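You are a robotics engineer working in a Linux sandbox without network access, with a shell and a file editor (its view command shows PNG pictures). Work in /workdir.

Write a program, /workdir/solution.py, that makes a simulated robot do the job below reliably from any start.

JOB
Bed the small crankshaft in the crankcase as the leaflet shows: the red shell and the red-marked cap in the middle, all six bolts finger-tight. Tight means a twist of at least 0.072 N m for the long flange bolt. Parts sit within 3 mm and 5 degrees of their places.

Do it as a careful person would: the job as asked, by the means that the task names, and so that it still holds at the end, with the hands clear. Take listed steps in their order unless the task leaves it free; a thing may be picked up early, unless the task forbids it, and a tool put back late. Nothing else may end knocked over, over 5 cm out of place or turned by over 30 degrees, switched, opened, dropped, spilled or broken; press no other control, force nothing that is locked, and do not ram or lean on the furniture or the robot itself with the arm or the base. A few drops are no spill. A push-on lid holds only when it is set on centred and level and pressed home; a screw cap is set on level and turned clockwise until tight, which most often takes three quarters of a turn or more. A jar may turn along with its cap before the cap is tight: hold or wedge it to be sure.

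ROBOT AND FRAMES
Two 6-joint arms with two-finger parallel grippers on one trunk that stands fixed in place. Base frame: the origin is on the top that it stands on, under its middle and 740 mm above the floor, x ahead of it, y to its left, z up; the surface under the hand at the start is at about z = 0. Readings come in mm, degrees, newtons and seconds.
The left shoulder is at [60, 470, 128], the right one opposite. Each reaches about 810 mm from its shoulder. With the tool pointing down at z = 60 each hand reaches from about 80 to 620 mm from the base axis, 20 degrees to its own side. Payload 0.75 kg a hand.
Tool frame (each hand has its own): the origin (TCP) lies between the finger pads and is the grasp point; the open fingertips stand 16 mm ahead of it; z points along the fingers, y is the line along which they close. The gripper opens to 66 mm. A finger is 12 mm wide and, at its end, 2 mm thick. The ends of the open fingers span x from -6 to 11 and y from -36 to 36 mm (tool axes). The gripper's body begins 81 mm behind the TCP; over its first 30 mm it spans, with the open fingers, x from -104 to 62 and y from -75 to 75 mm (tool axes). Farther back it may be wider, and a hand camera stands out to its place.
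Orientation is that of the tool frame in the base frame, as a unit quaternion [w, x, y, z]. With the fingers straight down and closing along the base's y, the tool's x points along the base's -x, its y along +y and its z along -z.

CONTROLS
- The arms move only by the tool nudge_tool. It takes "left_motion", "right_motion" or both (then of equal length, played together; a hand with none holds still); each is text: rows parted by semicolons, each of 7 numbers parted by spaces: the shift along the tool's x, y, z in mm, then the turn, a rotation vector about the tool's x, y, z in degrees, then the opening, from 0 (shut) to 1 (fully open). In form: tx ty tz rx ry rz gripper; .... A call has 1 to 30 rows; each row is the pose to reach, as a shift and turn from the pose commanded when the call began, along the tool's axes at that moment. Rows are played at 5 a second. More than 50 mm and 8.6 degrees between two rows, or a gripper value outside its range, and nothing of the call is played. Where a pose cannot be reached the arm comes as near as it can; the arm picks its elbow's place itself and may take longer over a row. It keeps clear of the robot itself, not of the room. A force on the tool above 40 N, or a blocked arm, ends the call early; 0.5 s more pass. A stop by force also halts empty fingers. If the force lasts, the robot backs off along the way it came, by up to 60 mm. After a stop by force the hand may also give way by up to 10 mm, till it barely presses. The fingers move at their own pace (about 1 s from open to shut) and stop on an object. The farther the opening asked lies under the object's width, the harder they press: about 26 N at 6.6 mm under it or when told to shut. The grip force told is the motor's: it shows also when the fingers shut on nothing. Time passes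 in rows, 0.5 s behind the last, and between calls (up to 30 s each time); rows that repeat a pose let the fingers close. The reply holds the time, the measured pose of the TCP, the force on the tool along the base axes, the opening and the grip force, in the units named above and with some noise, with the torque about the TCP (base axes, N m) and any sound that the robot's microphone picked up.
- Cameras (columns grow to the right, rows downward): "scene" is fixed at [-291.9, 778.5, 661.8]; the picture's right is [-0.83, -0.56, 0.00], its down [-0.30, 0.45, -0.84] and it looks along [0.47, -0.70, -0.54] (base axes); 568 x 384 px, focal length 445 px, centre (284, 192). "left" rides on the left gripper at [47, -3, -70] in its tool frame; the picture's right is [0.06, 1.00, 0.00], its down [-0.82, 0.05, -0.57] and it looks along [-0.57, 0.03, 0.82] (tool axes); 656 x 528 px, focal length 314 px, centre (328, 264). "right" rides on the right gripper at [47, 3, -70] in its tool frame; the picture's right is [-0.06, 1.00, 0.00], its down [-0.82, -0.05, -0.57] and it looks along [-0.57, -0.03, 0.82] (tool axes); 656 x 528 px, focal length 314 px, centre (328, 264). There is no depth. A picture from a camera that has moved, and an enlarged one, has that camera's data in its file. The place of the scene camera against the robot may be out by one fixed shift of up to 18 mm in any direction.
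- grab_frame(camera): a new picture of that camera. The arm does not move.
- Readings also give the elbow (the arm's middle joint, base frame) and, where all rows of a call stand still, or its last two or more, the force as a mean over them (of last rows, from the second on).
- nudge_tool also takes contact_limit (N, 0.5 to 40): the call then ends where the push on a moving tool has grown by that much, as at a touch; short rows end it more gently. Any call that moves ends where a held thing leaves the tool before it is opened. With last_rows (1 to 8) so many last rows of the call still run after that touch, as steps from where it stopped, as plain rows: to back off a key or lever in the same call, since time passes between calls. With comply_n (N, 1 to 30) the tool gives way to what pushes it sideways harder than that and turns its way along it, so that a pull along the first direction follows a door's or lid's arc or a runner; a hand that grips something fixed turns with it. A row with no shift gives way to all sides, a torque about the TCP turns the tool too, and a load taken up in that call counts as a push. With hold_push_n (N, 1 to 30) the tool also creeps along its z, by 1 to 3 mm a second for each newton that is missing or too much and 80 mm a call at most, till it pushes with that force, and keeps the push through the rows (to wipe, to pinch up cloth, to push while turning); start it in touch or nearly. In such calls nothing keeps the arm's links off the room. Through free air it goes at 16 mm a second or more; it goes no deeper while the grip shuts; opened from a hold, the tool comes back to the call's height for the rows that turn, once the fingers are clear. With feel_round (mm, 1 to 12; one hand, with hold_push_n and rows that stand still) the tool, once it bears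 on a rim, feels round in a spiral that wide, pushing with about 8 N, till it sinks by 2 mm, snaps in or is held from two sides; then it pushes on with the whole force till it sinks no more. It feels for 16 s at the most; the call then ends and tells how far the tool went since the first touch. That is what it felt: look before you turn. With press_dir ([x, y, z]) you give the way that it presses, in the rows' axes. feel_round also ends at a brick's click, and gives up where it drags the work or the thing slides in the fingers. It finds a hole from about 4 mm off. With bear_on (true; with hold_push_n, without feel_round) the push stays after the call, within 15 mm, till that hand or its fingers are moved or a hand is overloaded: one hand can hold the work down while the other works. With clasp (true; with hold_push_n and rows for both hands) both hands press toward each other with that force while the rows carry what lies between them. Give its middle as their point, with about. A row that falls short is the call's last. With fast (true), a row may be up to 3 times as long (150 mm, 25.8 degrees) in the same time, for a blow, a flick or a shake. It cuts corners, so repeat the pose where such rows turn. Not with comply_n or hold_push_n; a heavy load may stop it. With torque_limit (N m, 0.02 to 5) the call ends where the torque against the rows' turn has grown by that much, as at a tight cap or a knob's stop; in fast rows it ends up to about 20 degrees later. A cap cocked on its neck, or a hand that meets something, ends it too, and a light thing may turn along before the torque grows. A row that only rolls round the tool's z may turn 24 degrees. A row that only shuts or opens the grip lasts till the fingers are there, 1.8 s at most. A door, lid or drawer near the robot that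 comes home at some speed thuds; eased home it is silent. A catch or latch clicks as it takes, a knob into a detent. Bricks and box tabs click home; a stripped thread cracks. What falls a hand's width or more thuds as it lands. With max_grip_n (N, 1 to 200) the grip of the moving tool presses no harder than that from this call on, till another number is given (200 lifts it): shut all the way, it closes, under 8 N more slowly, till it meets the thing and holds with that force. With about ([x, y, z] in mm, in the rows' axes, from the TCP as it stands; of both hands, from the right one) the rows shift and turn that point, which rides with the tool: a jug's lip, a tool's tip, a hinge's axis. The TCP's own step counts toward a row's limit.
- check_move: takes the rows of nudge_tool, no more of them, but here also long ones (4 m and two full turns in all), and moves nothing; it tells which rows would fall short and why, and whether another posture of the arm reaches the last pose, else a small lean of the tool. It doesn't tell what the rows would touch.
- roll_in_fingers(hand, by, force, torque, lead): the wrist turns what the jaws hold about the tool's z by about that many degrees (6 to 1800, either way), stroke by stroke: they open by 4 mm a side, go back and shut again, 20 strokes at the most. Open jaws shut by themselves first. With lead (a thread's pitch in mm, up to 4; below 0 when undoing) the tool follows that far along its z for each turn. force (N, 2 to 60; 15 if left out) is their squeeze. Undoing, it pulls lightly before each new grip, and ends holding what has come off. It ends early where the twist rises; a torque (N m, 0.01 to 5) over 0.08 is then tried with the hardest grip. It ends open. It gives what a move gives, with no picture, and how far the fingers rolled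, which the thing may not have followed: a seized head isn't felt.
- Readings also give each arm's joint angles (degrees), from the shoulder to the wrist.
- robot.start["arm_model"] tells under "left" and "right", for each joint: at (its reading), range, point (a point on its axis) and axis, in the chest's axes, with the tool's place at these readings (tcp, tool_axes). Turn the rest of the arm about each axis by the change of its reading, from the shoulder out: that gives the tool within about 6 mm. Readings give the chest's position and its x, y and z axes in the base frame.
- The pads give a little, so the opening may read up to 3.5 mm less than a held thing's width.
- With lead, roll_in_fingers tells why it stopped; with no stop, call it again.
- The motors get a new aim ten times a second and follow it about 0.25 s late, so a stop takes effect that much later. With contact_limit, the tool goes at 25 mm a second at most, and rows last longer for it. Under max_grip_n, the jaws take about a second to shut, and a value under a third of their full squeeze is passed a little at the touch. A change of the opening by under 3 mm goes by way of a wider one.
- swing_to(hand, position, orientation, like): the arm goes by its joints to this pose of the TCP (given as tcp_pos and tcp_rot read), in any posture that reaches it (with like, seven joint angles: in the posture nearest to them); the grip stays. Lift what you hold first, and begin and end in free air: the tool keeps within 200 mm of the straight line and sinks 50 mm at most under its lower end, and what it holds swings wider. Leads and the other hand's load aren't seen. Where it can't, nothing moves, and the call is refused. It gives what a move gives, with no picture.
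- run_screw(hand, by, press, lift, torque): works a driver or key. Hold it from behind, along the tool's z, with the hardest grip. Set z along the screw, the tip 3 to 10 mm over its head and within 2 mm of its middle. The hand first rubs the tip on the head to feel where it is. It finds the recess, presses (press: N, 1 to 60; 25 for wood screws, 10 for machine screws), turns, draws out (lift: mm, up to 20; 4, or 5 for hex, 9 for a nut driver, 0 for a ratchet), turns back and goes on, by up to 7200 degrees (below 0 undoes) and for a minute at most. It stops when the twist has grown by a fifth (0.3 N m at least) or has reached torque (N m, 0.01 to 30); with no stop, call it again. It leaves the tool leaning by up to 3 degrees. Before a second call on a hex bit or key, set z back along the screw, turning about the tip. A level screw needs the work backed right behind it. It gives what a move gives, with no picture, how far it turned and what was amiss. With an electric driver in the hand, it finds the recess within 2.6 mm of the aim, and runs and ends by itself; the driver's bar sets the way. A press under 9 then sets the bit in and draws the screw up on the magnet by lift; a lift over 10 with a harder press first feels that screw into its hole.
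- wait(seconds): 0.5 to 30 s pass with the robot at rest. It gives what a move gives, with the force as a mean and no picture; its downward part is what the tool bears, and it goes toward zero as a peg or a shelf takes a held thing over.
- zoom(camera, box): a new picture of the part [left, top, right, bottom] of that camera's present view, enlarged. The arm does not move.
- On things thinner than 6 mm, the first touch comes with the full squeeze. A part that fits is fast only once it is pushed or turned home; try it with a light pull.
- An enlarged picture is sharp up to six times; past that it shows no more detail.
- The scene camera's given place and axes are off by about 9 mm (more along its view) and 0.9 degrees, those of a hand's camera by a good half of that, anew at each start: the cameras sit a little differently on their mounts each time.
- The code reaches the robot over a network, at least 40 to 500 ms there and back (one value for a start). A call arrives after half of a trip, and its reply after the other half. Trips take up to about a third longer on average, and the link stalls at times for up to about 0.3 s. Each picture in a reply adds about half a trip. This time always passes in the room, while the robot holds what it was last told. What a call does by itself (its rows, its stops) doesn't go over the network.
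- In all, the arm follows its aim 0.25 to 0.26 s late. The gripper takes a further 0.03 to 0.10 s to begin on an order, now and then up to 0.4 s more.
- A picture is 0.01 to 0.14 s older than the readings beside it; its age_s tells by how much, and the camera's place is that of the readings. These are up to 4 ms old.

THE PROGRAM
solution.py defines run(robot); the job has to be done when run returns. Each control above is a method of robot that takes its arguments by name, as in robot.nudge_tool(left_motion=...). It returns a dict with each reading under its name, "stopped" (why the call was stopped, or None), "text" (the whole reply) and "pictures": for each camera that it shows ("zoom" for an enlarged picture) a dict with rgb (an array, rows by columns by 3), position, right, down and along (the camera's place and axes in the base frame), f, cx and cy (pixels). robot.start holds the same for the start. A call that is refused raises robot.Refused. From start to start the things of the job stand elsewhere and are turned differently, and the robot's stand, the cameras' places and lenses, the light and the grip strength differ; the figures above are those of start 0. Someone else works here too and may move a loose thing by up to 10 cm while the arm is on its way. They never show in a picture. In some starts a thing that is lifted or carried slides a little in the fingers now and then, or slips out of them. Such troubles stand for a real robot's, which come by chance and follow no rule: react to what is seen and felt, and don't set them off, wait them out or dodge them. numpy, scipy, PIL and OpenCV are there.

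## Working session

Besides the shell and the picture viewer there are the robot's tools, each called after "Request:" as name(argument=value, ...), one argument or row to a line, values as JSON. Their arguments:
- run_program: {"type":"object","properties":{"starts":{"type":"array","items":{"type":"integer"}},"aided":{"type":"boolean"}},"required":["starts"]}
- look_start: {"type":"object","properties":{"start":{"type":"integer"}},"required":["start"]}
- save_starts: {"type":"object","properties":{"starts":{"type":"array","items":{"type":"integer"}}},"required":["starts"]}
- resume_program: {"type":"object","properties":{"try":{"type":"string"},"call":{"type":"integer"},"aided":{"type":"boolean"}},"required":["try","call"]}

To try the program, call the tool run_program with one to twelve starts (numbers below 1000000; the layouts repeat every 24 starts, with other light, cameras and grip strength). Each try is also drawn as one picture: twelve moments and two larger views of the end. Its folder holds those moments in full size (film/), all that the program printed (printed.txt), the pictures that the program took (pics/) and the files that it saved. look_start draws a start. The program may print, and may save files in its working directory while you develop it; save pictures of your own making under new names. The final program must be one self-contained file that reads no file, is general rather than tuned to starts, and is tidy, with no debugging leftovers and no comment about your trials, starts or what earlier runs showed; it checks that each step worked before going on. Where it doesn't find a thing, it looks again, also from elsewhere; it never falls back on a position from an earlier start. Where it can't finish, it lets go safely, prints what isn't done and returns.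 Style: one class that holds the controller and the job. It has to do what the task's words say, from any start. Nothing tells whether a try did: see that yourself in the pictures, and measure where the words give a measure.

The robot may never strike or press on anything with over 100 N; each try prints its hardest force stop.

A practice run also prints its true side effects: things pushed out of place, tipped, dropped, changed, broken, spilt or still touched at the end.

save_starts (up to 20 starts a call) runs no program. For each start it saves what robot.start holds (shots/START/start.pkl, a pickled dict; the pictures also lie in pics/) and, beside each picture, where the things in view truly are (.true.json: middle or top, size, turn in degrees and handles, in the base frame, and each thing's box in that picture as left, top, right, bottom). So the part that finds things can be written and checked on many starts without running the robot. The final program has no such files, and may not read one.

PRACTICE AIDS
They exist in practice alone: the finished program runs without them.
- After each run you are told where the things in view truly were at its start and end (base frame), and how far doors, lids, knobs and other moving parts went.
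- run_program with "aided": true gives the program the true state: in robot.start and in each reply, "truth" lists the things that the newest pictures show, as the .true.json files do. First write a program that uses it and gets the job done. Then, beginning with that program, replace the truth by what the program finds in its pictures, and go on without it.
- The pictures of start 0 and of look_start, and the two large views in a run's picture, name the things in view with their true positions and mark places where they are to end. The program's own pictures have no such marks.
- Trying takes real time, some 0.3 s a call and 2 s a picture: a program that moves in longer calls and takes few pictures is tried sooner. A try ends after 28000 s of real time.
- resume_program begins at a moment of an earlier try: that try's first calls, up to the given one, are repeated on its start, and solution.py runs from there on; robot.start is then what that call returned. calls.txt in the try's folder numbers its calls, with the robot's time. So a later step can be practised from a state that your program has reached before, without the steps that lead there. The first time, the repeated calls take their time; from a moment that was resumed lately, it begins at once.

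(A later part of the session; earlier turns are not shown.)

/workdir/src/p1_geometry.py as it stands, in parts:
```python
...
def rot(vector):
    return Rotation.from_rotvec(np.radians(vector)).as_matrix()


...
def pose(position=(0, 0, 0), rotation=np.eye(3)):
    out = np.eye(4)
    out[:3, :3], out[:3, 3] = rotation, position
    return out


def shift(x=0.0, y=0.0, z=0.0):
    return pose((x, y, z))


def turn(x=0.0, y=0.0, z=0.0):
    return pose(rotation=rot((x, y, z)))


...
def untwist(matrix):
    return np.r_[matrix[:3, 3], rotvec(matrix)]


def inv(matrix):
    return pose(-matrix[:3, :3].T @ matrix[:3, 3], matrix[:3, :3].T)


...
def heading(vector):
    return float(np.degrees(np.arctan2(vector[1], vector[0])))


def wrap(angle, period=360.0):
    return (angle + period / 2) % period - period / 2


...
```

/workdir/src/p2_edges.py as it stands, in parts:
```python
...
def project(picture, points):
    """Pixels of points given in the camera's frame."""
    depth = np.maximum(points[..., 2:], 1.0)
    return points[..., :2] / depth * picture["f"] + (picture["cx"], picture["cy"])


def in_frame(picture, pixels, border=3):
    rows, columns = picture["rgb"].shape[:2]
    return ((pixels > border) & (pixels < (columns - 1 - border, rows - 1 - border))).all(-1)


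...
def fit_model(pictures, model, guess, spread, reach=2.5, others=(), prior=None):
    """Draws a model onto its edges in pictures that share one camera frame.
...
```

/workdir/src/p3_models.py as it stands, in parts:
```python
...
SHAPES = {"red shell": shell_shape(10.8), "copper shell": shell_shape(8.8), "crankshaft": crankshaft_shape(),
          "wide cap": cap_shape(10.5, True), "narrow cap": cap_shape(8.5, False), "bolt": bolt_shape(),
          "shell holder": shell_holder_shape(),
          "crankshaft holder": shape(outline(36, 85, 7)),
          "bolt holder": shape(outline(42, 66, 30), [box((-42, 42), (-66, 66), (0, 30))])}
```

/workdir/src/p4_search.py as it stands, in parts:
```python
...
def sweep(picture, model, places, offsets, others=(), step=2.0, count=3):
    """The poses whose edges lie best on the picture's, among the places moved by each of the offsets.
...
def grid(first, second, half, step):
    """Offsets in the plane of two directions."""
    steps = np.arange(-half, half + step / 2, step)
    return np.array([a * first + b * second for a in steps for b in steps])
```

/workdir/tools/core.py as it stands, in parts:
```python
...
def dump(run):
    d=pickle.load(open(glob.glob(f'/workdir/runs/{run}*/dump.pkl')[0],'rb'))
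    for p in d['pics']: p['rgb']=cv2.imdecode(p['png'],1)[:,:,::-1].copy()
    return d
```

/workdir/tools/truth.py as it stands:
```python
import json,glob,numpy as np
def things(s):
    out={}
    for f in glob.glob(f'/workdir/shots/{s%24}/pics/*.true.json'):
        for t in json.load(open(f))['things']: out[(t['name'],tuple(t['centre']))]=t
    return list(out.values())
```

Request:
run_program(
  starts=[0,2,5,8,11,13,16,18],
)

```text
start 0: the program ran to its end; ended at 185 s after 99 calls; force stops 0; side effects: none; picture: runs/024_start0/film.png
truly, at the start (base frame, mm): small crankshaft middle [281.0, 310.0, 42.0], turned -94.0 degrees; copper bearing shell middle [51.0, 317.0, 21.0], turned -54.0 degrees; narrow main cap middle [226.0, -263.0, 14.0], turned -58.0 degrees; red bearing shell middle [112.0, 232.0, 21.0], turned -54.0 degrees; wide main cap middle [248.0, -192.0, 14.0], turned -120.0 degrees; copper bearing shell middle [82.0, 274.0, 21.0], turned -54.0 degrees; narrow main cap middle [206.0, -374.0, 14.0], turned -69.0 degrees; long flange bolt middle [70.0, -208.0, 29.0], turned -83.0 degrees; long flange bolt middle [76.0, -254.0, 29.0], turned -83.0 degrees; long flange bolt middle [82.0, -299.0, 29.0], turned -83.0 degrees; grey bench bin middle [590.0, 450.0, 38.0], turned -94.0 degrees; crankshaft holder middle [281.0, 301.0, 19.0], turned -94.0 degrees; leaflet middle [430.0, -146.0, 133.0], turned -98.0 degrees; long bolt holder middle [53.0, -257.0, 15.0], turned -83.0 degrees; shell holder middle [82.0, 274.0, 12.0], turned -54.0 degrees
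truly, at the end (base frame, mm): small crankshaft middle [281.0, 310.0, 42.0], turned -94.0 degrees; copper bearing shell middle [51.0, 317.0, 21.0], turned -54.0 degrees; narrow main cap middle [226.0, -263.0, 14.0], turned -58.0 degrees; red bearing shell middle [112.0, 232.0, 21.0], turned -54.0 degrees; wide main cap middle [248.0, -192.0, 14.0], turned -120.0 degrees; copper bearing shell middle [82.0, 274.0, 21.0], turned -54.0 degrees; narrow main cap middle [206.0, -374.0, 14.0], turned -69.0 degrees; long flange bolt middle [70.0, -208.0, 29.0], turned -83.0 degrees; long flange bolt middle [76.0, -254.0, 29.0], turned -83.0 degrees; long flange bolt middle [82.0, -299.0, 29.0], turned -83.0 degrees; shell holder middle [82.0, 274.0, 12.0], turned -54.0 degrees; long bolt holder middle [53.0, -257.0, 15.0], turned -83.0 degrees; crankshaft holder middle [281.0, 301.0, 19.0], turned -94.0 degrees; leaflet middle [430.0, -146.0, 133.0], turned -98.0 degrees
14 [165.01 -19.17  72.25   0.     0.    -0.09] rms [0.18 0.18 0.28 0.07 0.06 0.06]
MARK 99

start 2: the program ran to its end; ended at 207 s after 99 calls; force stops 0; side effects: none; picture: runs/024_start2/film.png
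truly, at the start (base frame, mm): small crankshaft middle [237.0, 268.0, 42.0], turned -117.0 degrees; copper bearing shell middle [80.0, 209.0, 21.0], turned -119.0 degrees; narrow main cap middle [167.0, -288.0, 14.0], turned -65.0 degrees; red bearing shell middle [30.0, 118.0, 21.0], turned -119.0 degrees; wide main cap middle [200.0, -190.0, 14.0], turned -75.0 degrees; copper bearing shell middle [55.0, 164.0, 21.0], turned -119.0 degrees; narrow main cap middle [255.0, -372.0, 14.0], turned -51.0 degrees; leaflet middle [398.0, -81.0, 133.0], turned -82.0 degrees; crankshaft holder middle [233.0, 260.0, 19.0], turned -117.0 degrees; long bolt holder middle [52.0, -265.0, 15.0], turned -76.0 degrees; grey bench bin middle [590.0, 450.0, 38.0], turned -94.0 degrees
truly, at the end (base frame, mm): small crankshaft middle [237.0, 268.0, 42.0], turned -117.0 degrees; copper bearing shell middle [80.0, 209.0, 21.0], turned -119.0 degrees; narrow main cap middle [167.0, -288.0, 14.0], turned -65.0 degrees; red bearing shell middle [30.0, 118.0, 21.0], turned -119.0 degrees; wide main cap middle [200.0, -190.0, 14.0], turned -75.0 degrees; copper bearing shell middle [55.0, 164.0, 21.0], turned -119.0 degrees; narrow main cap middle [255.0, -372.0, 14.0], turned -51.0 degrees; long flange bolt middle [75.0, -260.0, 29.0], turned -76.0 degrees; long flange bolt middle [86.0, -304.0, 29.0], turned -76.0 degrees; long bolt holder middle [52.0, -265.0, 15.0], turned -76.0 degrees; crankshaft holder middle [233.0, 260.0, 19.0], turned -117.0 degrees; shell holder middle [55.0, 164.0, 12.0], turned -119.0 degrees; leaflet middle [398.0, -81.0, 133.0], turned -82.0 degrees
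14 [162.32 -17.07  70.36   0.     0.    -0.48] rms [0.2  0.15 0.34 0.12 0.17 0.05]
MARK 99

start 5: the program ran to its end; ended at 179 s after 99 calls; force stops 0; side effects: none; picture: runs/024_start5/film.png
truly, at the start (base frame, mm): small crankshaft middle [277.0, 236.0, 42.0], turned -88.0 degrees; copper bearing shell middle [20.0, 250.0, 21.0], turned -84.0 degrees; narrow main cap middle [294.0, -289.0, 14.0], turned -81.0 degrees; red bearing shell middle [32.0, 146.0, 21.0], turned -84.0 degrees; wide main cap middle [298.0, -160.0, 14.0], turned -68.0 degrees; copper bearing shell middle [26.0, 198.0, 21.0], turned -84.0 degrees; narrow main cap middle [250.0, -364.0, 14.0], turned -79.0 degrees; long flange bolt middle [16.0, -206.0, 29.0], turned -115.0 degrees; long flange bolt middle [58.0, -226.0, 29.0], turned -115.0 degrees; long flange bolt middle [-3.0, -248.0, 29.0], turned -115.0 degrees; long flange bolt middle [38.0, -268.0, 29.0], turned -115.0 degrees; long flange bolt middle [-23.0, -289.0, 29.0], turned -115.0 degrees; long flange bolt middle [18.0, -309.0, 29.0], turned -115.0 degrees; leaflet middle [463.0, -107.0, 133.0], turned -91.0 degrees; crankshaft holder middle [277.0, 227.0, 19.0], turned -88.0 degrees; grey bench bin middle [590.0, 450.0, 38.0], turned -94.0 degrees
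truly, at the end (base frame, mm): small crankshaft middle [277.0, 236.0, 42.0], turned -88.0 degrees; copper bearing shell middle [20.0, 250.0, 21.0], turned -84.0 degrees; narrow main cap middle [294.0, -289.0, 14.0], turned -81.0 degrees; red bearing shell middle [32.0, 146.0, 21.0], turned -84.0 degrees; wide main cap middle [298.0, -160.0, 14.0], turned -68.0 degrees; copper bearing shell middle [26.0, 198.0, 21.0], turned -84.0 degrees; narrow main cap middle [250.0, -364.0, 14.0], turned -79.0 degrees; long flange bolt middle [16.0, -206.0, 29.0], turned -115.0 degrees; long flange bolt middle [58.0, -226.0, 29.0], turned -115.0 degrees; long flange bolt middle [-3.0, -248.0, 29.0], turned -115.0 degrees; long flange bolt middle [38.0, -268.0, 29.0], turned -115.0 degrees; long flange bolt middle [-23.0, -289.0, 29.0], turned -115.0 degrees; long flange bolt middle [18.0, -309.0, 29.0], turned -115.0 degrees; long bolt holder middle [17.0, -258.0, 15.0], turned -115.0 degrees; crankshaft holder middle [277.0, 227.0, 19.0], turned -88.0 degrees; shell holder middle [26.0, 198.0, 12.0], turned -84.0 degrees
14 [160.74 -20.98  73.1    0.     0.    -0.92] rms [0.25 0.22 0.48 0.07 0.09 0.04]
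MARK 99

start 8: the program ran to its end; ended at 188 s after 102 calls; force stops 0; side effects: none; picture: runs/024_start8/film.png
truly, at the start (base frame, mm): small crankshaft middle [237.0, 389.0, 42.0], turned -124.0 degrees; copper bearing shell middle [-3.0, 327.0, 21.0], turned -54.0 degrees; narrow main cap middle [132.0, -108.0, 14.0], turned -110.0 degrees; red bearing shell middle [59.0, 243.0, 21.0], turned -54.0 degrees; wide main cap middle [249.0, -111.0, 14.0], turned -69.0 degrees; copper bearing shell middle [28.0, 285.0, 21.0], turned -54.0 degrees; narrow main cap middle [209.0, -237.0, 14.0], turned -127.0 degrees; long flange bolt middle [4.0, -129.0, 29.0], turned -90.0 degrees; long flange bolt middle [50.0, -129.0, 29.0], turned -90.0 degrees; long flange bolt middle [4.0, -175.0, 29.0], turned -90.0 degrees; long flange bolt middle [50.0, -175.0, 29.0], turned -90.0 degrees; long flange bolt middle [5.0, -221.0, 29.0], turned -90.0 degrees; long flange bolt middle [51.0, -221.0, 29.0], turned -90.0 degrees; leaflet middle [475.0, 191.0, 133.0], turned -84.0 degrees; crankshaft holder middle [231.0, 381.0, 19.0], turned -124.0 degrees; long bolt holder middle [27.0, -175.0, 15.0], turned -90.0 degrees
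truly, at the end (base frame, mm): small crankshaft middle [237.0, 389.0, 42.0], turned -124.0 degrees; copper bearing shell middle [-3.0, 327.0, 21.0], turned -54.0 degrees; narrow main cap middle [132.0, -108.0, 14.0], turned -110.0 degrees; red bearing shell middle [59.0, 243.0, 21.0], turned -54.0 degrees; wide main cap middle [249.0, -111.0, 14.0], turned -69.0 degrees; copper bearing shell middle [28.0, 285.0, 21.0], turned -54.0 degrees; narrow main cap middle [209.0, -237.0, 14.0], turned -127.0 degrees; long flange bolt middle [4.0, -129.0, 29.0], turned -90.0 degrees; long flange bolt middle [50.0, -129.0, 29.0], turned -90.0 degrees; long flange bolt middle [4.0, -175.0, 29.0], turned -90.0 degrees; long flange bolt middle [50.0, -175.0, 29.0], turned -90.0 degrees; long flange bolt middle [5.0, -221.0, 29.0], turned -90.0 degrees; long flange bolt middle [51.0, -221.0, 29.0], turned -90.0 degrees; shell holder middle [28.0, 285.0, 12.0], turned -54.0 degrees; crankshaft holder middle [231.0, 381.0, 19.0], turned -124.0 degrees; long bolt holder middle [27.0, -175.0, 15.0], turned -90.0 degrees
14 [168.53  78.51  71.23   0.     0.     0.02] rms [0.25 0.41 0.63 0.14 0.2  0.06]
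MARK 102

start 11: the program ran to its end; ended at 193 s after 99 calls; force stops 0; side effects: none; picture: runs/024_start11/film.png
truly, at the start (base frame, mm): small crankshaft middle [47.0, -249.0, 42.0], turned 83.0 degrees; copper bearing shell middle [261.0, -265.0, 21.0], turned 110.0 degrees; narrow main cap middle [37.0, 295.0, 14.0], turned 100.0 degrees; red bearing shell middle [226.0, -167.0, 21.0], turned 110.0 degrees; wide main cap middle [65.0, 211.0, 14.0], turned 92.0 degrees; copper bearing shell middle [244.0, -216.0, 21.0], turned 110.0 degrees; narrow main cap middle [209.0, 245.0, 14.0], turned 54.0 degrees; long flange bolt middle [341.0, 151.0, 29.0], turned 89.0 degrees; long flange bolt middle [295.0, 151.0, 29.0], turned 89.0 degrees; long flange bolt middle [341.0, 197.0, 29.0], turned 89.0 degrees; long flange bolt middle [295.0, 197.0, 29.0], turned 89.0 degrees; long flange bolt middle [342.0, 243.0, 29.0], turned 89.0 degrees; long flange bolt middle [296.0, 243.0, 29.0], turned 89.0 degrees; long bolt holder middle [318.0, 197.0, 15.0], turned 89.0 degrees; shell holder middle [244.0, -216.0, 12.0], turned 110.0 degrees; crankshaft holder middle [48.0, -240.0, 19.0], turned 83.0 degrees
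truly, at the end (base frame, mm): small crankshaft middle [47.0, -249.0, 42.0], turned 83.0 degrees; copper bearing shell middle [261.0, -265.0, 21.0], turned 110.0 degrees; narrow main cap middle [37.0, 295.0, 14.0], turned 100.0 degrees; red bearing shell middle [226.0, -167.0, 21.0], turned 110.0 degrees; wide main cap middle [65.0, 211.0, 14.0], turned 92.0 degrees; copper bearing shell middle [244.0, -216.0, 21.0], turned 110.0 degrees; narrow main cap middle [209.0, 245.0, 14.0], turned 54.0 degrees; long flange bolt middle [341.0, 151.0, 29.0], turned 89.0 degrees; long flange bolt middle [295.0, 151.0, 29.0], turned 89.0 degrees; long flange bolt middle [341.0, 197.0, 29.0], turned 89.0 degrees; long flange bolt middle [295.0, 197.0, 29.0], turned 89.0 degrees; long flange bolt middle [342.0, 243.0, 29.0], turned 89.0 degrees; long flange bolt middle [296.0, 243.0, 29.0], turned 89.0 degrees; crankshaft holder middle [48.0, -240.0, 19.0], turned 83.0 degrees; shell holder middle [244.0, -216.0, 12.0], turned 110.0 degrees; long bolt holder middle [318.0, 197.0, 15.0], turned 89.0 degrees
14 [144.47  19.47  71.45   0.     0.     0.57] rms [0.2  0.45 0.42 0.06 0.3  0.05]
MARK 99

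start 13: the program ran to its end; ended at 182 s after 105 calls; force stops 0; side effects: none; picture: runs/024_start13/film.png
truly, at the start (base frame, mm): small crankshaft middle [241.0, 391.0, 42.0], turned -117.0 degrees; copper bearing shell middle [16.0, 281.0, 21.0], turned -99.0 degrees; narrow main cap middle [305.0, -130.0, 14.0], turned -49.0 degrees; red bearing shell middle [-1.0, 178.0, 21.0], turned -99.0 degrees; wide main cap middle [187.0, -70.0, 14.0], turned -86.0 degrees; copper bearing shell middle [8.0, 229.0, 21.0], turned -99.0 degrees; narrow main cap middle [131.0, -247.0, 14.0], turned -74.0 degrees; long flange bolt middle [69.0, -89.0, 29.0], turned -92.0 degrees; long flange bolt middle [115.0, -91.0, 29.0], turned -92.0 degrees; long flange bolt middle [67.0, -135.0, 29.0], turned -92.0 degrees; long flange bolt middle [113.0, -137.0, 29.0], turned -92.0 degrees; long flange bolt middle [65.0, -181.0, 29.0], turned -92.0 degrees; long flange bolt middle [111.0, -183.0, 29.0], turned -92.0 degrees; leaflet middle [464.0, -31.0, 133.0], turned -92.0 degrees; crankshaft holder middle [237.0, 382.0, 19.0], turned -117.0 degrees; long bolt holder middle [90.0, -136.0, 15.0], turned -92.0 degrees
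truly, at the end (base frame, mm): small crankshaft middle [241.0, 391.0, 42.0], turned -117.0 degrees; copper bearing shell middle [16.0, 281.0, 21.0], turned -99.0 degrees; narrow main cap middle [305.0, -130.0, 14.0], turned -49.0 degrees; red bearing shell middle [-1.0, 178.0, 21.0], turned -99.0 degrees; wide main cap middle [187.0, -70.0, 14.0], turned -86.0 degrees; copper bearing shell middle [8.0, 229.0, 21.0], turned -99.0 degrees; narrow main cap middle [131.0, -247.0, 14.0], turned -74.0 degrees; long flange bolt middle [69.0, -89.0, 29.0], turned -92.0 degrees; long flange bolt middle [115.0, -91.0, 29.0], turned -92.0 degrees; long flange bolt middle [67.0, -135.0, 29.0], turned -92.0 degrees; long flange bolt middle [113.0, -137.0, 29.0], turned -92.0 degrees; long flange bolt middle [65.0, -181.0, 29.0], turned -92.0 degrees; long flange bolt middle [111.0, -183.0, 29.0], turned -92.0 degrees; crankshaft holder middle [237.0, 382.0, 19.0], turned -117.0 degrees; shell holder middle [8.0, 229.0, 12.0], turned -99.0 degrees; long bolt holder middle [90.0, -136.0, 15.0], turned -92.0 degrees
14 [163.24  79.59  72.28   0.     0.    -0.32] rms [0.11 0.31 0.48 0.05 0.08 0.04]
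MARK 105

start 16: the program ran to its end; ended at 163 s after 99 calls; force stops 0; side effects: none; picture: runs/024_start16/film.png
truly, at the start (base frame, mm): small crankshaft middle [60.0, -247.0, 42.0], turned 100.0 degrees; copper bearing shell middle [168.0, -287.0, 21.0], turned 59.0 degrees; narrow main cap middle [-26.0, 273.0, 14.0], turned 68.0 degrees; red bearing shell middle [222.0, -197.0, 21.0], turned 59.0 degrees; wide main cap middle [80.0, 193.0, 14.0], turned 104.0 degrees; copper bearing shell middle [195.0, -242.0, 21.0], turned 59.0 degrees; narrow main cap middle [166.0, 270.0, 14.0], turned 82.0 degrees; long flange bolt middle [289.0, 148.0, 29.0], turned 57.0 degrees; long flange bolt middle [314.0, 187.0, 29.0], turned 57.0 degrees; long flange bolt middle [275.0, 212.0, 29.0], turned 57.0 degrees; long flange bolt middle [339.0, 225.0, 29.0], turned 57.0 degrees; long flange bolt middle [300.0, 250.0, 29.0], turned 57.0 degrees; long bolt holder middle [294.0, 199.0, 15.0], turned 57.0 degrees; shell holder middle [195.0, -242.0, 12.0], turned 59.0 degrees; crankshaft holder middle [58.0, -237.0, 19.0], turned 100.0 degrees
truly, at the end (base frame, mm): small crankshaft middle [60.0, -247.0, 42.0], turned 100.0 degrees; copper bearing shell middle [168.0, -287.0, 21.0], turned 59.0 degrees; narrow main cap middle [-26.0, 273.0, 14.0], turned 68.0 degrees; red bearing shell middle [222.0, -197.0, 21.0], turned 59.0 degrees; wide main cap middle [80.0, 193.0, 14.0], turned 104.0 degrees; copper bearing shell middle [195.0, -242.0, 21.0], turned 59.0 degrees; narrow main cap middle [166.0, 270.0, 14.0], turned 82.0 degrees; long flange bolt middle [289.0, 148.0, 29.0], turned 57.0 degrees; long flange bolt middle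 [250.0, 173.0, 29.0], turned 57.0 degrees; long flange bolt middle [314.0, 187.0, 29.0], turned 57.0 degrees; long flange bolt middle [275.0, 212.0, 29.0], turned 57.0 degrees; long flange bolt middle [339.0, 225.0, 29.0], turned 57.0 degrees; long flange bolt middle [300.0, 250.0, 29.0], turned 57.0 degrees; shell holder middle [195.0, -242.0, 12.0], turned 59.0 degrees; crankshaft holder middle [58.0, -237.0, 19.0], turned 100.0 degrees; long bolt holder middle [294.0, 199.0, 15.0], turned 57.0 degrees
14 [139.58  19.99  72.45   0.     0.     0.43] rms [0.23 0.21 0.93 0.05 0.34 0.02]
MARK 99

start 18: the program ran to its end; ended at 165 s after 99 calls; force stops 0; side effects: none; picture: runs/024_start18/film.png
truly, at the start (base frame, mm): small crankshaft middle [201.0, 326.0, 42.0], turned -105.0 degrees; copper bearing shell middle [-8.0, 265.0, 21.0], turned -84.0 degrees; narrow main cap middle [322.0, -266.0, 14.0], turned -119.0 degrees; red bearing shell middle [3.0, 161.0, 21.0], turned -84.0 degrees; wide main cap middle [181.0, -228.0, 14.0], turned -107.0 degrees; copper bearing shell middle [-2.0, 213.0, 21.0], turned -84.0 degrees; narrow main cap middle [115.0, -356.0, 14.0], turned -97.0 degrees; long flange bolt middle [13.0, -197.0, 29.0], turned -59.0 degrees; long flange bolt middle [52.0, -173.0, 29.0], turned -59.0 degrees; long flange bolt middle [36.0, -236.0, 29.0], turned -59.0 degrees; long flange bolt middle [76.0, -213.0, 29.0], turned -59.0 degrees; long flange bolt middle [60.0, -276.0, 29.0], turned -59.0 degrees; long flange bolt middle [99.0, -252.0, 29.0], turned -59.0 degrees; grey bench bin middle [590.0, 450.0, 38.0], turned -94.0 degrees; crankshaft holder middle [199.0, 317.0, 19.0], turned -105.0 degrees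; leaflet middle [405.0, 85.0, 133.0], turned -99.0 degrees
truly, at the end (base frame, mm): small crankshaft middle [201.0, 326.0, 42.0], turned -105.0 degrees; copper bearing shell middle [-8.0, 265.0, 21.0], turned -84.0 degrees; narrow main cap middle [322.0, -266.0, 14.0], turned -119.0 degrees; red bearing shell middle [3.0, 161.0, 21.0], turned -84.0 degrees; wide main cap middle [181.0, -228.0, 14.0], turned -107.0 degrees; copper bearing shell middle [-2.0, 213.0, 21.0], turned -84.0 degrees; narrow main cap middle [115.0, -356.0, 14.0], turned -97.0 degrees; long flange bolt middle [13.0, -197.0, 29.0], turned -59.0 degrees; long flange bolt middle [52.0, -173.0, 29.0], turned -59.0 degrees; long flange bolt middle [36.0, -236.0, 29.0], turned -59.0 degrees; long flange bolt middle [76.0, -213.0, 29.0], turned -59.0 degrees; long flange bolt middle [60.0, -276.0, 29.0], turned -59.0 degrees; long flange bolt middle [99.0, -252.0, 29.0], turned -59.0 degrees; crankshaft holder middle [199.0, 317.0, 19.0], turned -105.0 degrees; long bolt holder middle [56.0, -225.0, 15.0], turned -59.0 degrees; shell holder middle [-2.0, 213.0, 12.0], turned -84.0 degrees
14 [168.85 -18.91  73.27   0.     0.     0.91] rms [0.11 0.24 0.21 0.12 0.15 0.04]
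MARK 99
```

```bash
cd /workdir && cat tools/mont.py && cat > /tmp/t.py <<'E'
import sys; sys.path.insert(0,'tools')
from core import *
ims=[]
for s in(0,2,5,8,11,13,16,18):
    D=dump(f'024_start{s}/')
    for p in D['pics']:
        if p.get('tag')=='label': ims.append(cv2.resize(p['rgb'][:,:,::-1],(410,330),interpolation=cv2.INTER_AREA))
cv2.imwrite('view/a.png',np.vstack([np.hstack(ims[i:i+4]) for i in range(0,16,4)]))
E
sed -i 's#runs/{run}\*/dump#runs/{run.rstrip("/")}{"" if run.endswith("/") else "*"}/dump#; s#glob.glob(f\x27/workdir/runs/{run.rstrip#glob.glob(f\x27/workdir/runs/{run.rstrip#' tools/core.py; rm -f view/a.png; python3 /tmp/t.py
```

```text
import sys,cv2,numpy as np
def mont(files,out,cols=3,scale=1.0):
    ims=[cv2.imread(f) if isinstance(f,str) else f for f in files]
    ims=[cv2.resize(i,None,fx=scale,fy=scale,interpolation=cv2.INTER_AREA if scale<1 else cv2.INTER_CUBIC) for i in ims]
    h=max(i.shape[0] for i in ims); w=max(i.shape[1] for i in ims)
    rows=(len(ims)+cols-1)//cols
    M=np.zeros((rows*h,cols*w,3),np.uint8)
    for k,i in enumerate(ims):
        M[k//cols*h:k//cols*h+i.shape[0],k%cols*w:k%cols*w+i.shape[1]]=i
    cv2.imwrite(out,M)
if __name__=='__main__':
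    mont(sys.argv[4:],sys.argv[1],int(sys.argv[2]),float(sys.argv[3]))
```

View /workdir/view/a.png

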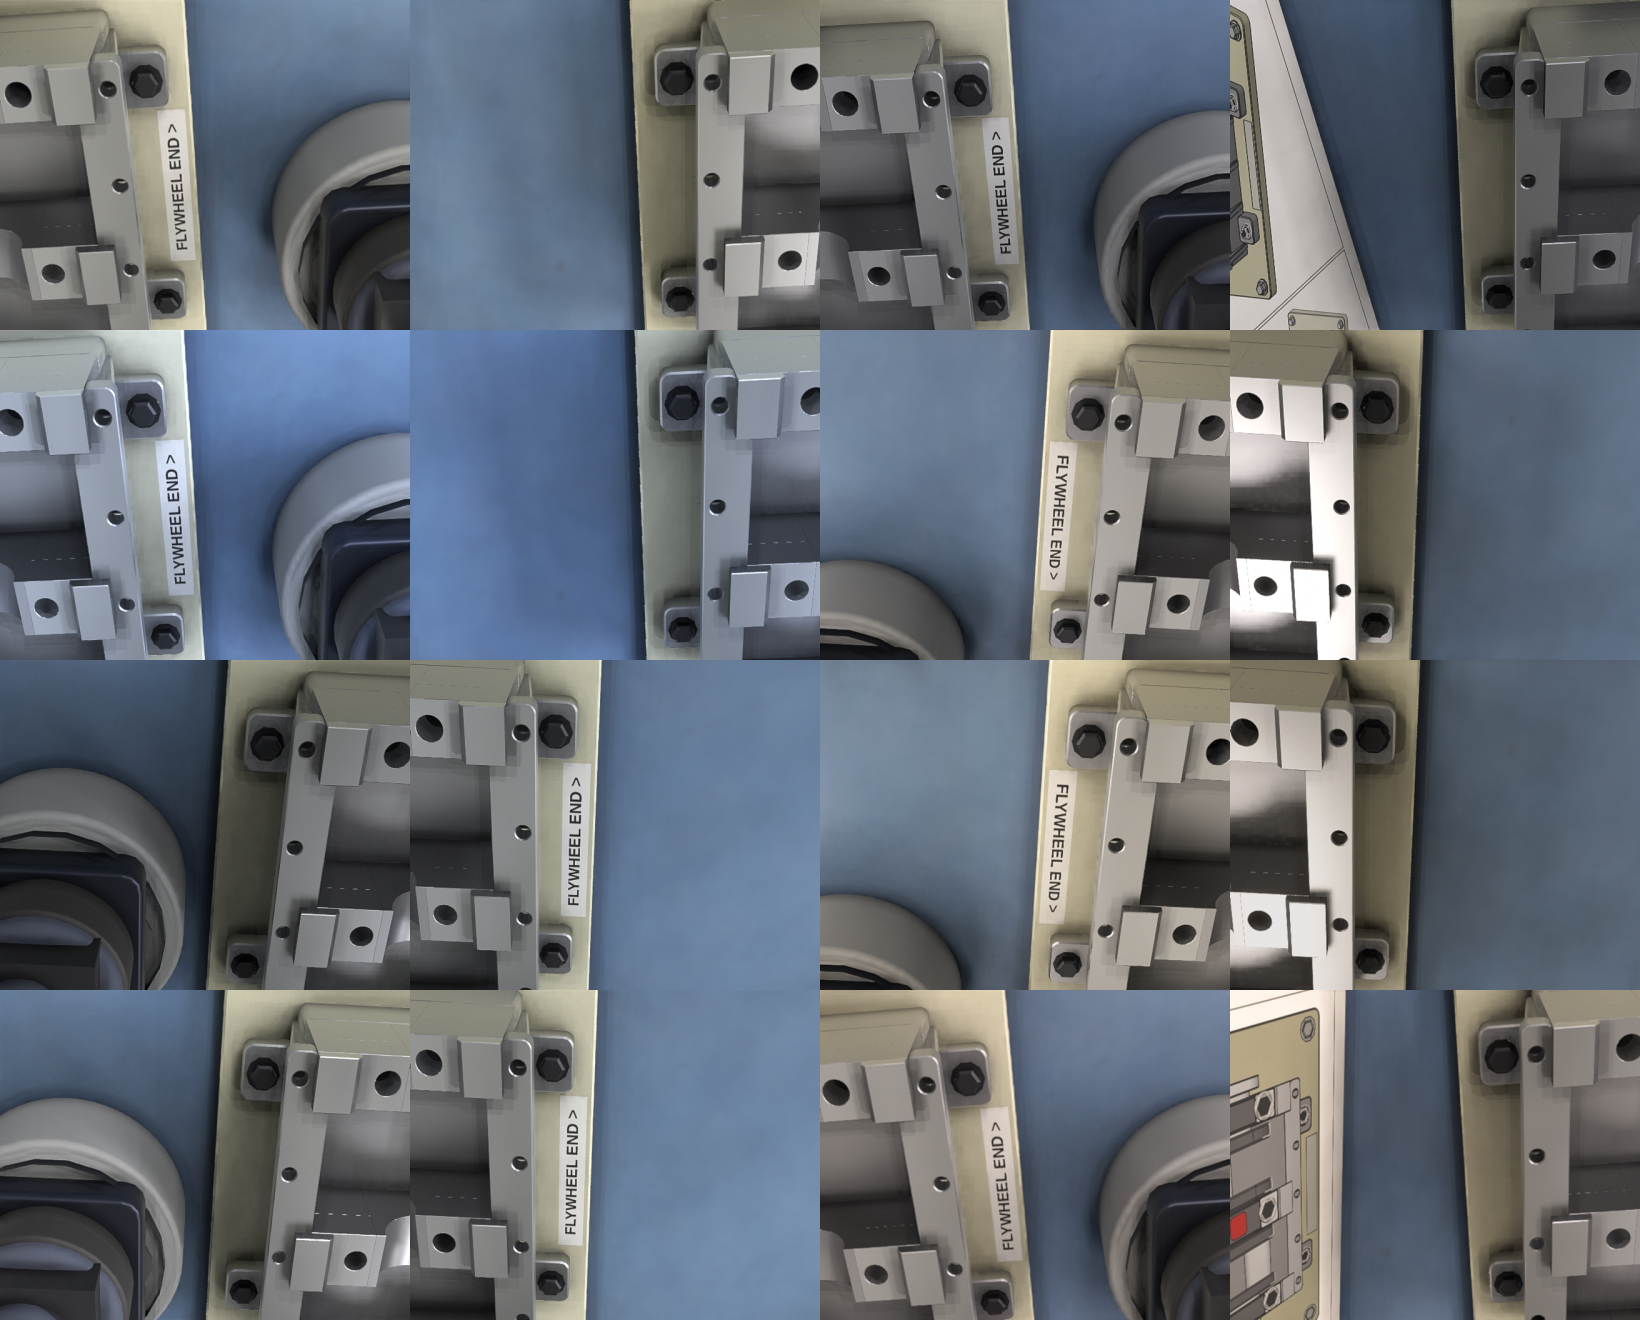

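```bash
cd /workdir && cat > /tmp/t.py <<'E'
import sys; sys.path.insert(0,'tools')
from core import *
ims=[]
for s in(13,16):
    D=dump(f'024_start{s}/')
    for p in D['pics']:
        if p.get('tag')=='surveyz': ims.append(cv2.resize(p['rgb'][:,:,::-1],(492,396),interpolation=cv2.INTER_AREA))
    print([round(p['f']) for p in D['pics']])
cv2.imwrite('view/a.png',np.vstack([np.hstack(ims[i:i+3]) for i in range(0,12,3)]))
E
rm -f view/a.png; python3 /tmp/t.py
```

```text
[448, 314, 484, 605, 483, 432, 333, 497, 453, 314, 314, 314, 537, 635, 529, 436, 384, 530, 1258, 1258, 314, 500, 314, 503, 314, 500, 314, 514, 314, 514, 314, 514]
[444, 314, 530, 622, 520, 453, 351, 527, 452, 314, 512, 591, 485, 438, 328, 505, 1258, 1258, 314, 509, 314, 509, 314, 513, 314, 496, 314, 495, 314, 497]
```

View /workdir/view/a.png

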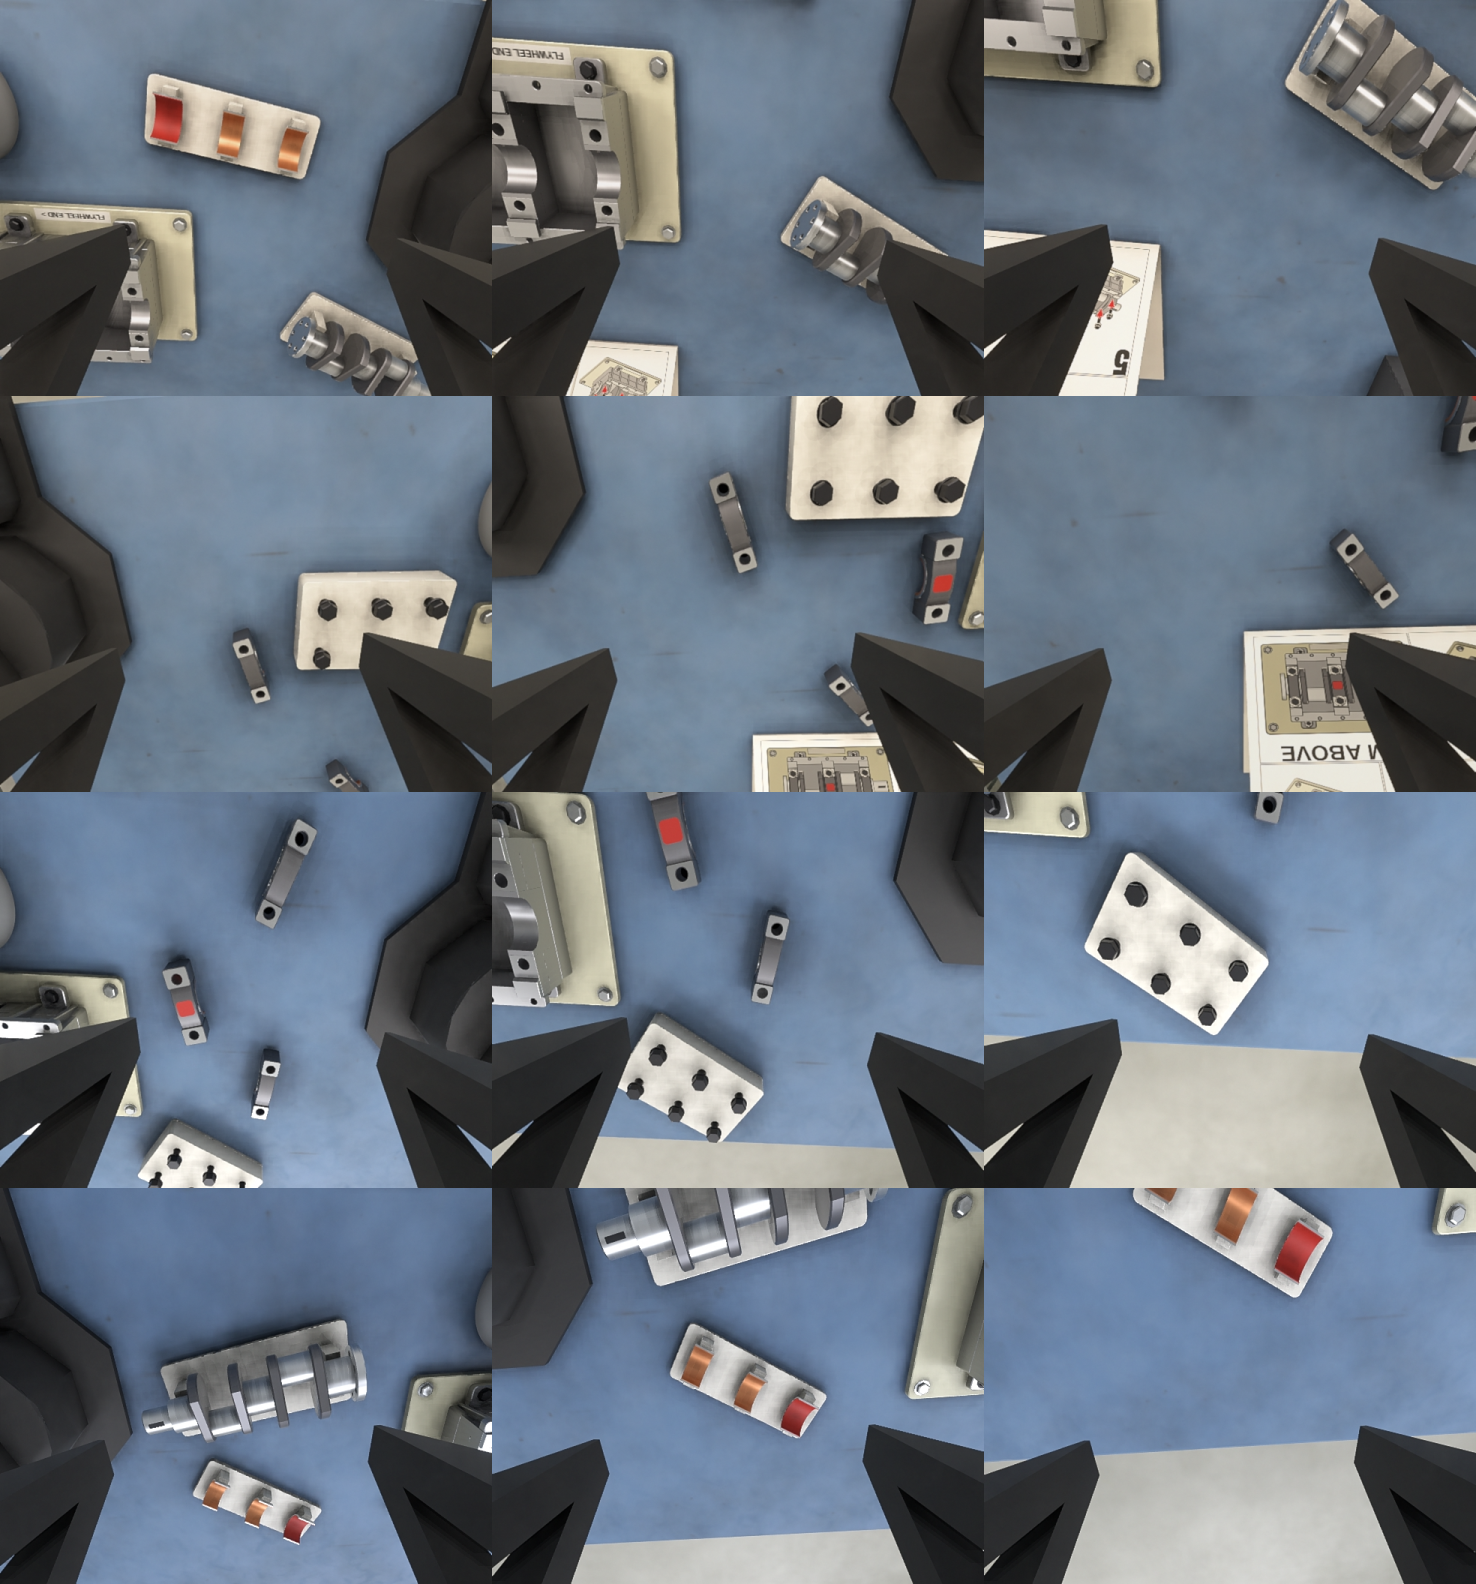

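```bash
cd /workdir && cat > tools/survey.py <<'E'
import sys,time; sys.path.insert(0,'/workdir/tools')
from core import *
from truth import things
NAMES={'small crankshaft':'crankshaft','copper bearing shell':'copper shell','red bearing shell':'red shell','narrow main cap':'narrow cap','wide main cap':'wide cap','long flange bolt':'bolt'}
def truth(s):
    out=[]
    for t in things(s):
        k=NAMES.get(t['name'])
        if k and k!='bolt':
            P=pose(t['centre'],rot(Z*(t['yaw']+90))); P[2,3]={'crank':42,'coppe':30,'red s':30}.get(k[:5],0)
            if k=='crankshaft': P=P@shift(y=-9.5)
            out.append((k,P))
        if t['name']=='long bolt holder':
            P=pose(t['centre'],rot(Z*(t['yaw']+90))); P[2,3]=44
            out+=[('bolt',P@shift(x,y)) for x in(-23,23) for y in(-46,0,46)]
    return out
LEVEL={'red shell':30,'copper shell':30,'crankshaft':42,'wide cap':0,'narrow cap':0,'bolt':44}
PERIOD={'crankshaft':360,'bolt':60}
def scan(p,kind,cell=90,step=3.0,keep=8):
    seen=inv(p['camera']); c=p['camera'][:3,3]; found=[]; m=SHAPES[kind]
    off=grid(seen[:3,0],seen[:3,1],cell/2,step)
    for x in np.arange(-0,300,cell):
        for y in np.arange(-2,3)*cell:
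            P=seen@shift(c[0]+x,c[1]+y,LEVEL[kind])
            if not in_frame(p,project(p,P[:3,3]),0): continue
            found+=sweep(p,m,[P@turn(z=a) for a in np.arange(0,PERIOD.get(kind,180),{'crankshaft':6,'bolt':20}.get(kind,10))],off,(),step,2)
    found.sort(key=lambda f:-f[0]); out=[]
    for sc,P in found[:keep]:
        Q,sh,n,_=fit_model([p],m,P,(4,4,.5,.2,.2,5),3.0,[p['fingers']])
        out.append((sc,sh,n,p['camera']@Q))
    return out
if __name__=='__main__':
  for s in map(int,sys.argv[2:]):
    D=dump(f'024_start{s}/'); T=truth(s)
    for kind in sys.argv[1].split(','):
        t=time.time(); R=[]
        for i,p in enumerate([p for p in D['pics'] if p.get('tag')=='surveyz']): R+=[(i,)+r for r in scan(p,kind)]
        R.sort(key=lambda r:-r[2]); line=''
        for i,sc,sh,n,P in R[:16]:
            k,Q=min(T,key=lambda t:np.linalg.norm((t[1]-P)[:2,3])); e=untwist(inv(Q)@P); dd=np.linalg.norm(e[:2])
            line+=f" [{i} {sc:.2f} {sh:.2f} {n} "+(f"{k[:3]} {dd:.0f}/{wrap(heading(P[:3,0])-heading(Q[:3,0]),PERIOD.get(kind,180)):.0f}]" if dd<12 else "--]")
        print(s,kind,round(time.time()-t,1),line)
E
python3 tools/survey.py "narrow cap,crankshaft,copper shell,bolt" 13 16
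```

```text
13 narrow cap 22.7  [5 0.48 0.73 353 nar 2/-0] [3 0.32 0.71 369 nar 1/-0] [3 0.34 0.71 369 nar 1/-0] [4 0.37 0.71 324 nar 1/-0] [4 0.41 0.71 324 nar 1/-0] [4 0.38 0.68 235 nar 3/-0] [4 0.36 0.68 235 nar 3/-0] [5 0.42 0.56 84 wid 4/7] [5 0.40 0.53 100 wid 3/-1] [5 0.24 0.44 353 nar 1/4] [1 0.26 0.44 114 --] [4 0.40 0.43 382 wid 2/-3] [5 0.24 0.43 322 --] [2 0.29 0.41 209 --] [4 0.30 0.40 382 wid 2/2] [0 0.23 0.40 365 --]
13 crankshaft 108.7  [1 0.17 0.80 671 cra 6/0] [1 0.16 0.79 671 cra 6/0] [2 0.18 0.79 1109 cra 6/0] [1 0.14 0.79 671 cra 6/0] [2 0.18 0.79 1109 cra 6/0] [0 0.28 0.72 1045 cra 7/0] [0 0.28 0.72 1045 cra 7/0] [0 0.25 0.72 1045 cra 7/0] [0 0.24 0.65 1077 cra 7/-180] [1 0.18 0.28 912 --] [4 0.17 0.27 807 --] [2 0.16 0.26 960 --] [5 0.14 0.26 892 --] [4 0.17 0.26 794 --] [1 0.17 0.26 211 --] [1 0.16 0.26 211 --]
13 copper shell 14.3  [0 0.39 0.64 123 red 6/-0] [0 0.57 0.62 52 cop 10/-1] [1 0.36 0.56 57 --] [0 0.52 0.45 124 cop 6/-6] [0 0.44 0.43 124 cop 8/-12] [2 0.46 0.41 22 --] [2 0.36 0.38 86 --] [3 0.32 0.38 116 nar 2/-0] [4 0.41 0.35 57 --] [4 0.38 0.33 79 --] [0 0.54 0.33 52 cop 9/-13] [5 0.36 0.33 52 nar 3/0] [0 0.56 0.32 122 red 2/89] [0 0.57 0.31 122 red 2/90] [1 0.47 0.31 52 --] [3 0.41 0.31 52 --]
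13 bolt 3.6  [4 0.37 0.56 202 bol 0/-10] [3 0.30 0.56 241 bol 1/-9] [3 0.30 0.55 238 bol 1/-0] [4 0.40 0.51 227 bol 1/0] [3 0.25 0.49 243 bol 1/-11] [3 0.24 0.48 244 bol 1/-1] [3 0.24 0.47 240 bol 2/2] [5 0.23 0.41 244 --] [5 0.20 0.37 240 --] [2 0.30 0.37 203 --] [5 0.23 0.36 245 --] [4 0.32 0.36 201 --] [5 0.19 0.35 243 --] [1 0.28 0.35 195 --] [5 0.20 0.35 241 --] [1 0.29 0.35 196 --]
16 narrow cap 20.1  [1 0.42 0.77 333 nar 3/0] [0 0.25 0.70 379 nar 2/0] [0 0.47 0.69 379 nar 2/0] [0 0.45 0.65 324 nar 2/0] [1 0.26 0.55 333 nar 3/4] [0 0.36 0.49 380 wid 1/3] [1 0.38 0.47 238 wid 2/2] [5 0.40 0.44 162 --] [0 0.39 0.44 380 wid 1/-2] [2 0.32 0.42 57 --] [1 0.35 0.41 236 wid 2/-2] [1 0.31 0.41 166 --] [1 0.27 0.41 152 --] [5 0.19 0.41 153 --] [2 0.26 0.39 160 --] [2 0.33 0.39 95 --]
16 crankshaft 97.4  [3 0.32 0.68 1281 cra 3/1] [4 0.33 0.59 685 cra 1/-2] [3 0.28 0.48 1296 cra 2/-178] [4 0.30 0.48 599 cra 4/176] [4 0.21 0.42 249 --] [4 0.23 0.40 250 --] [3 0.15 0.32 1280 --] [5 0.15 0.30 631 --] [5 0.18 0.30 628 --] [5 0.18 0.30 644 --] [4 0.17 0.29 557 --] [3 0.20 0.28 1328 --] [3 0.17 0.28 195 --] [4 0.18 0.27 904 --] [2 0.12 0.24 413 --] [1 0.13 0.24 268 --]
16 copper shell 12.1  [3 0.42 0.96 115 cop 3/1] [3 0.47 0.92 119 cop 2/1] [3 0.42 0.87 119 cop 2/1] [4 0.47 0.67 121 cop 3/3] [3 0.44 0.65 118 red 2/2] [3 0.41 0.64 118 red 2/3] [4 0.55 0.56 52 --] [5 0.42 0.54 52 red 9/-88] [3 0.60 0.52 52 --] [4 0.53 0.40 15 --] [4 0.47 0.37 52 cop 4/1] [3 0.51 0.32 84 --] [0 0.33 0.31 52 nar 12/-90] [5 0.59 0.31 52 red 7/-71] [5 0.29 0.31 52 --] [0 0.32 0.29 83 --]
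16 bolt 3.2  [2 0.38 0.69 199 bol 4/-1] [2 0.36 0.65 202 bol 3/6] [2 0.37 0.62 202 bol 3/-3] [2 0.38 0.57 196 bol 4/-29] [2 0.30 0.55 235 bol 3/6] [0 0.27 0.51 239 bol 2/9] [1 0.27 0.50 247 bol 3/7] [0 0.26 0.49 237 bol 2/-4] [1 0.27 0.47 245 bol 3/8] [2 0.30 0.44 234 bol 4/-25] [3 0.23 0.39 160 --] [3 0.21 0.35 240 --] [0 0.27 0.35 243 --] [4 0.26 0.35 185 --] [3 0.23 0.33 243 --] [4 0.23 0.33 186 --]
```

```bash
cd /workdir && cat > /tmp/t.py <<'E'
import sys; sys.path.insert(0,'tools')
from core import *
ims=[]
for s in(0,2,5,8,11,13,16,18):
    D=dump(f'024_start{s}/')
    for p in [p for p in D['pics'] if p.get('tag')=='surveyz'][1:5:1]:
        sm=cv2.GaussianBlur(p['rgb'].astype(np.float32),(0,0),1.5); b=np.log((sm[...,2]+8)/(sm[...,0]+8))
        m=b<0.5*np.percentile(b,75); im=p['rgb'][:,:,::-1].copy(); im[~m]=(0,200,0)
        ims.append(cv2.resize(im,(246,198),interpolation=cv2.INTER_AREA))
cv2.imwrite('view/a.png',np.vstack([np.hstack(ims[i:i+8]) for i in range(0,32,8)]))
E
rm -f view/a.png; python3 /tmp/t.py
```

```text
(no output)
```

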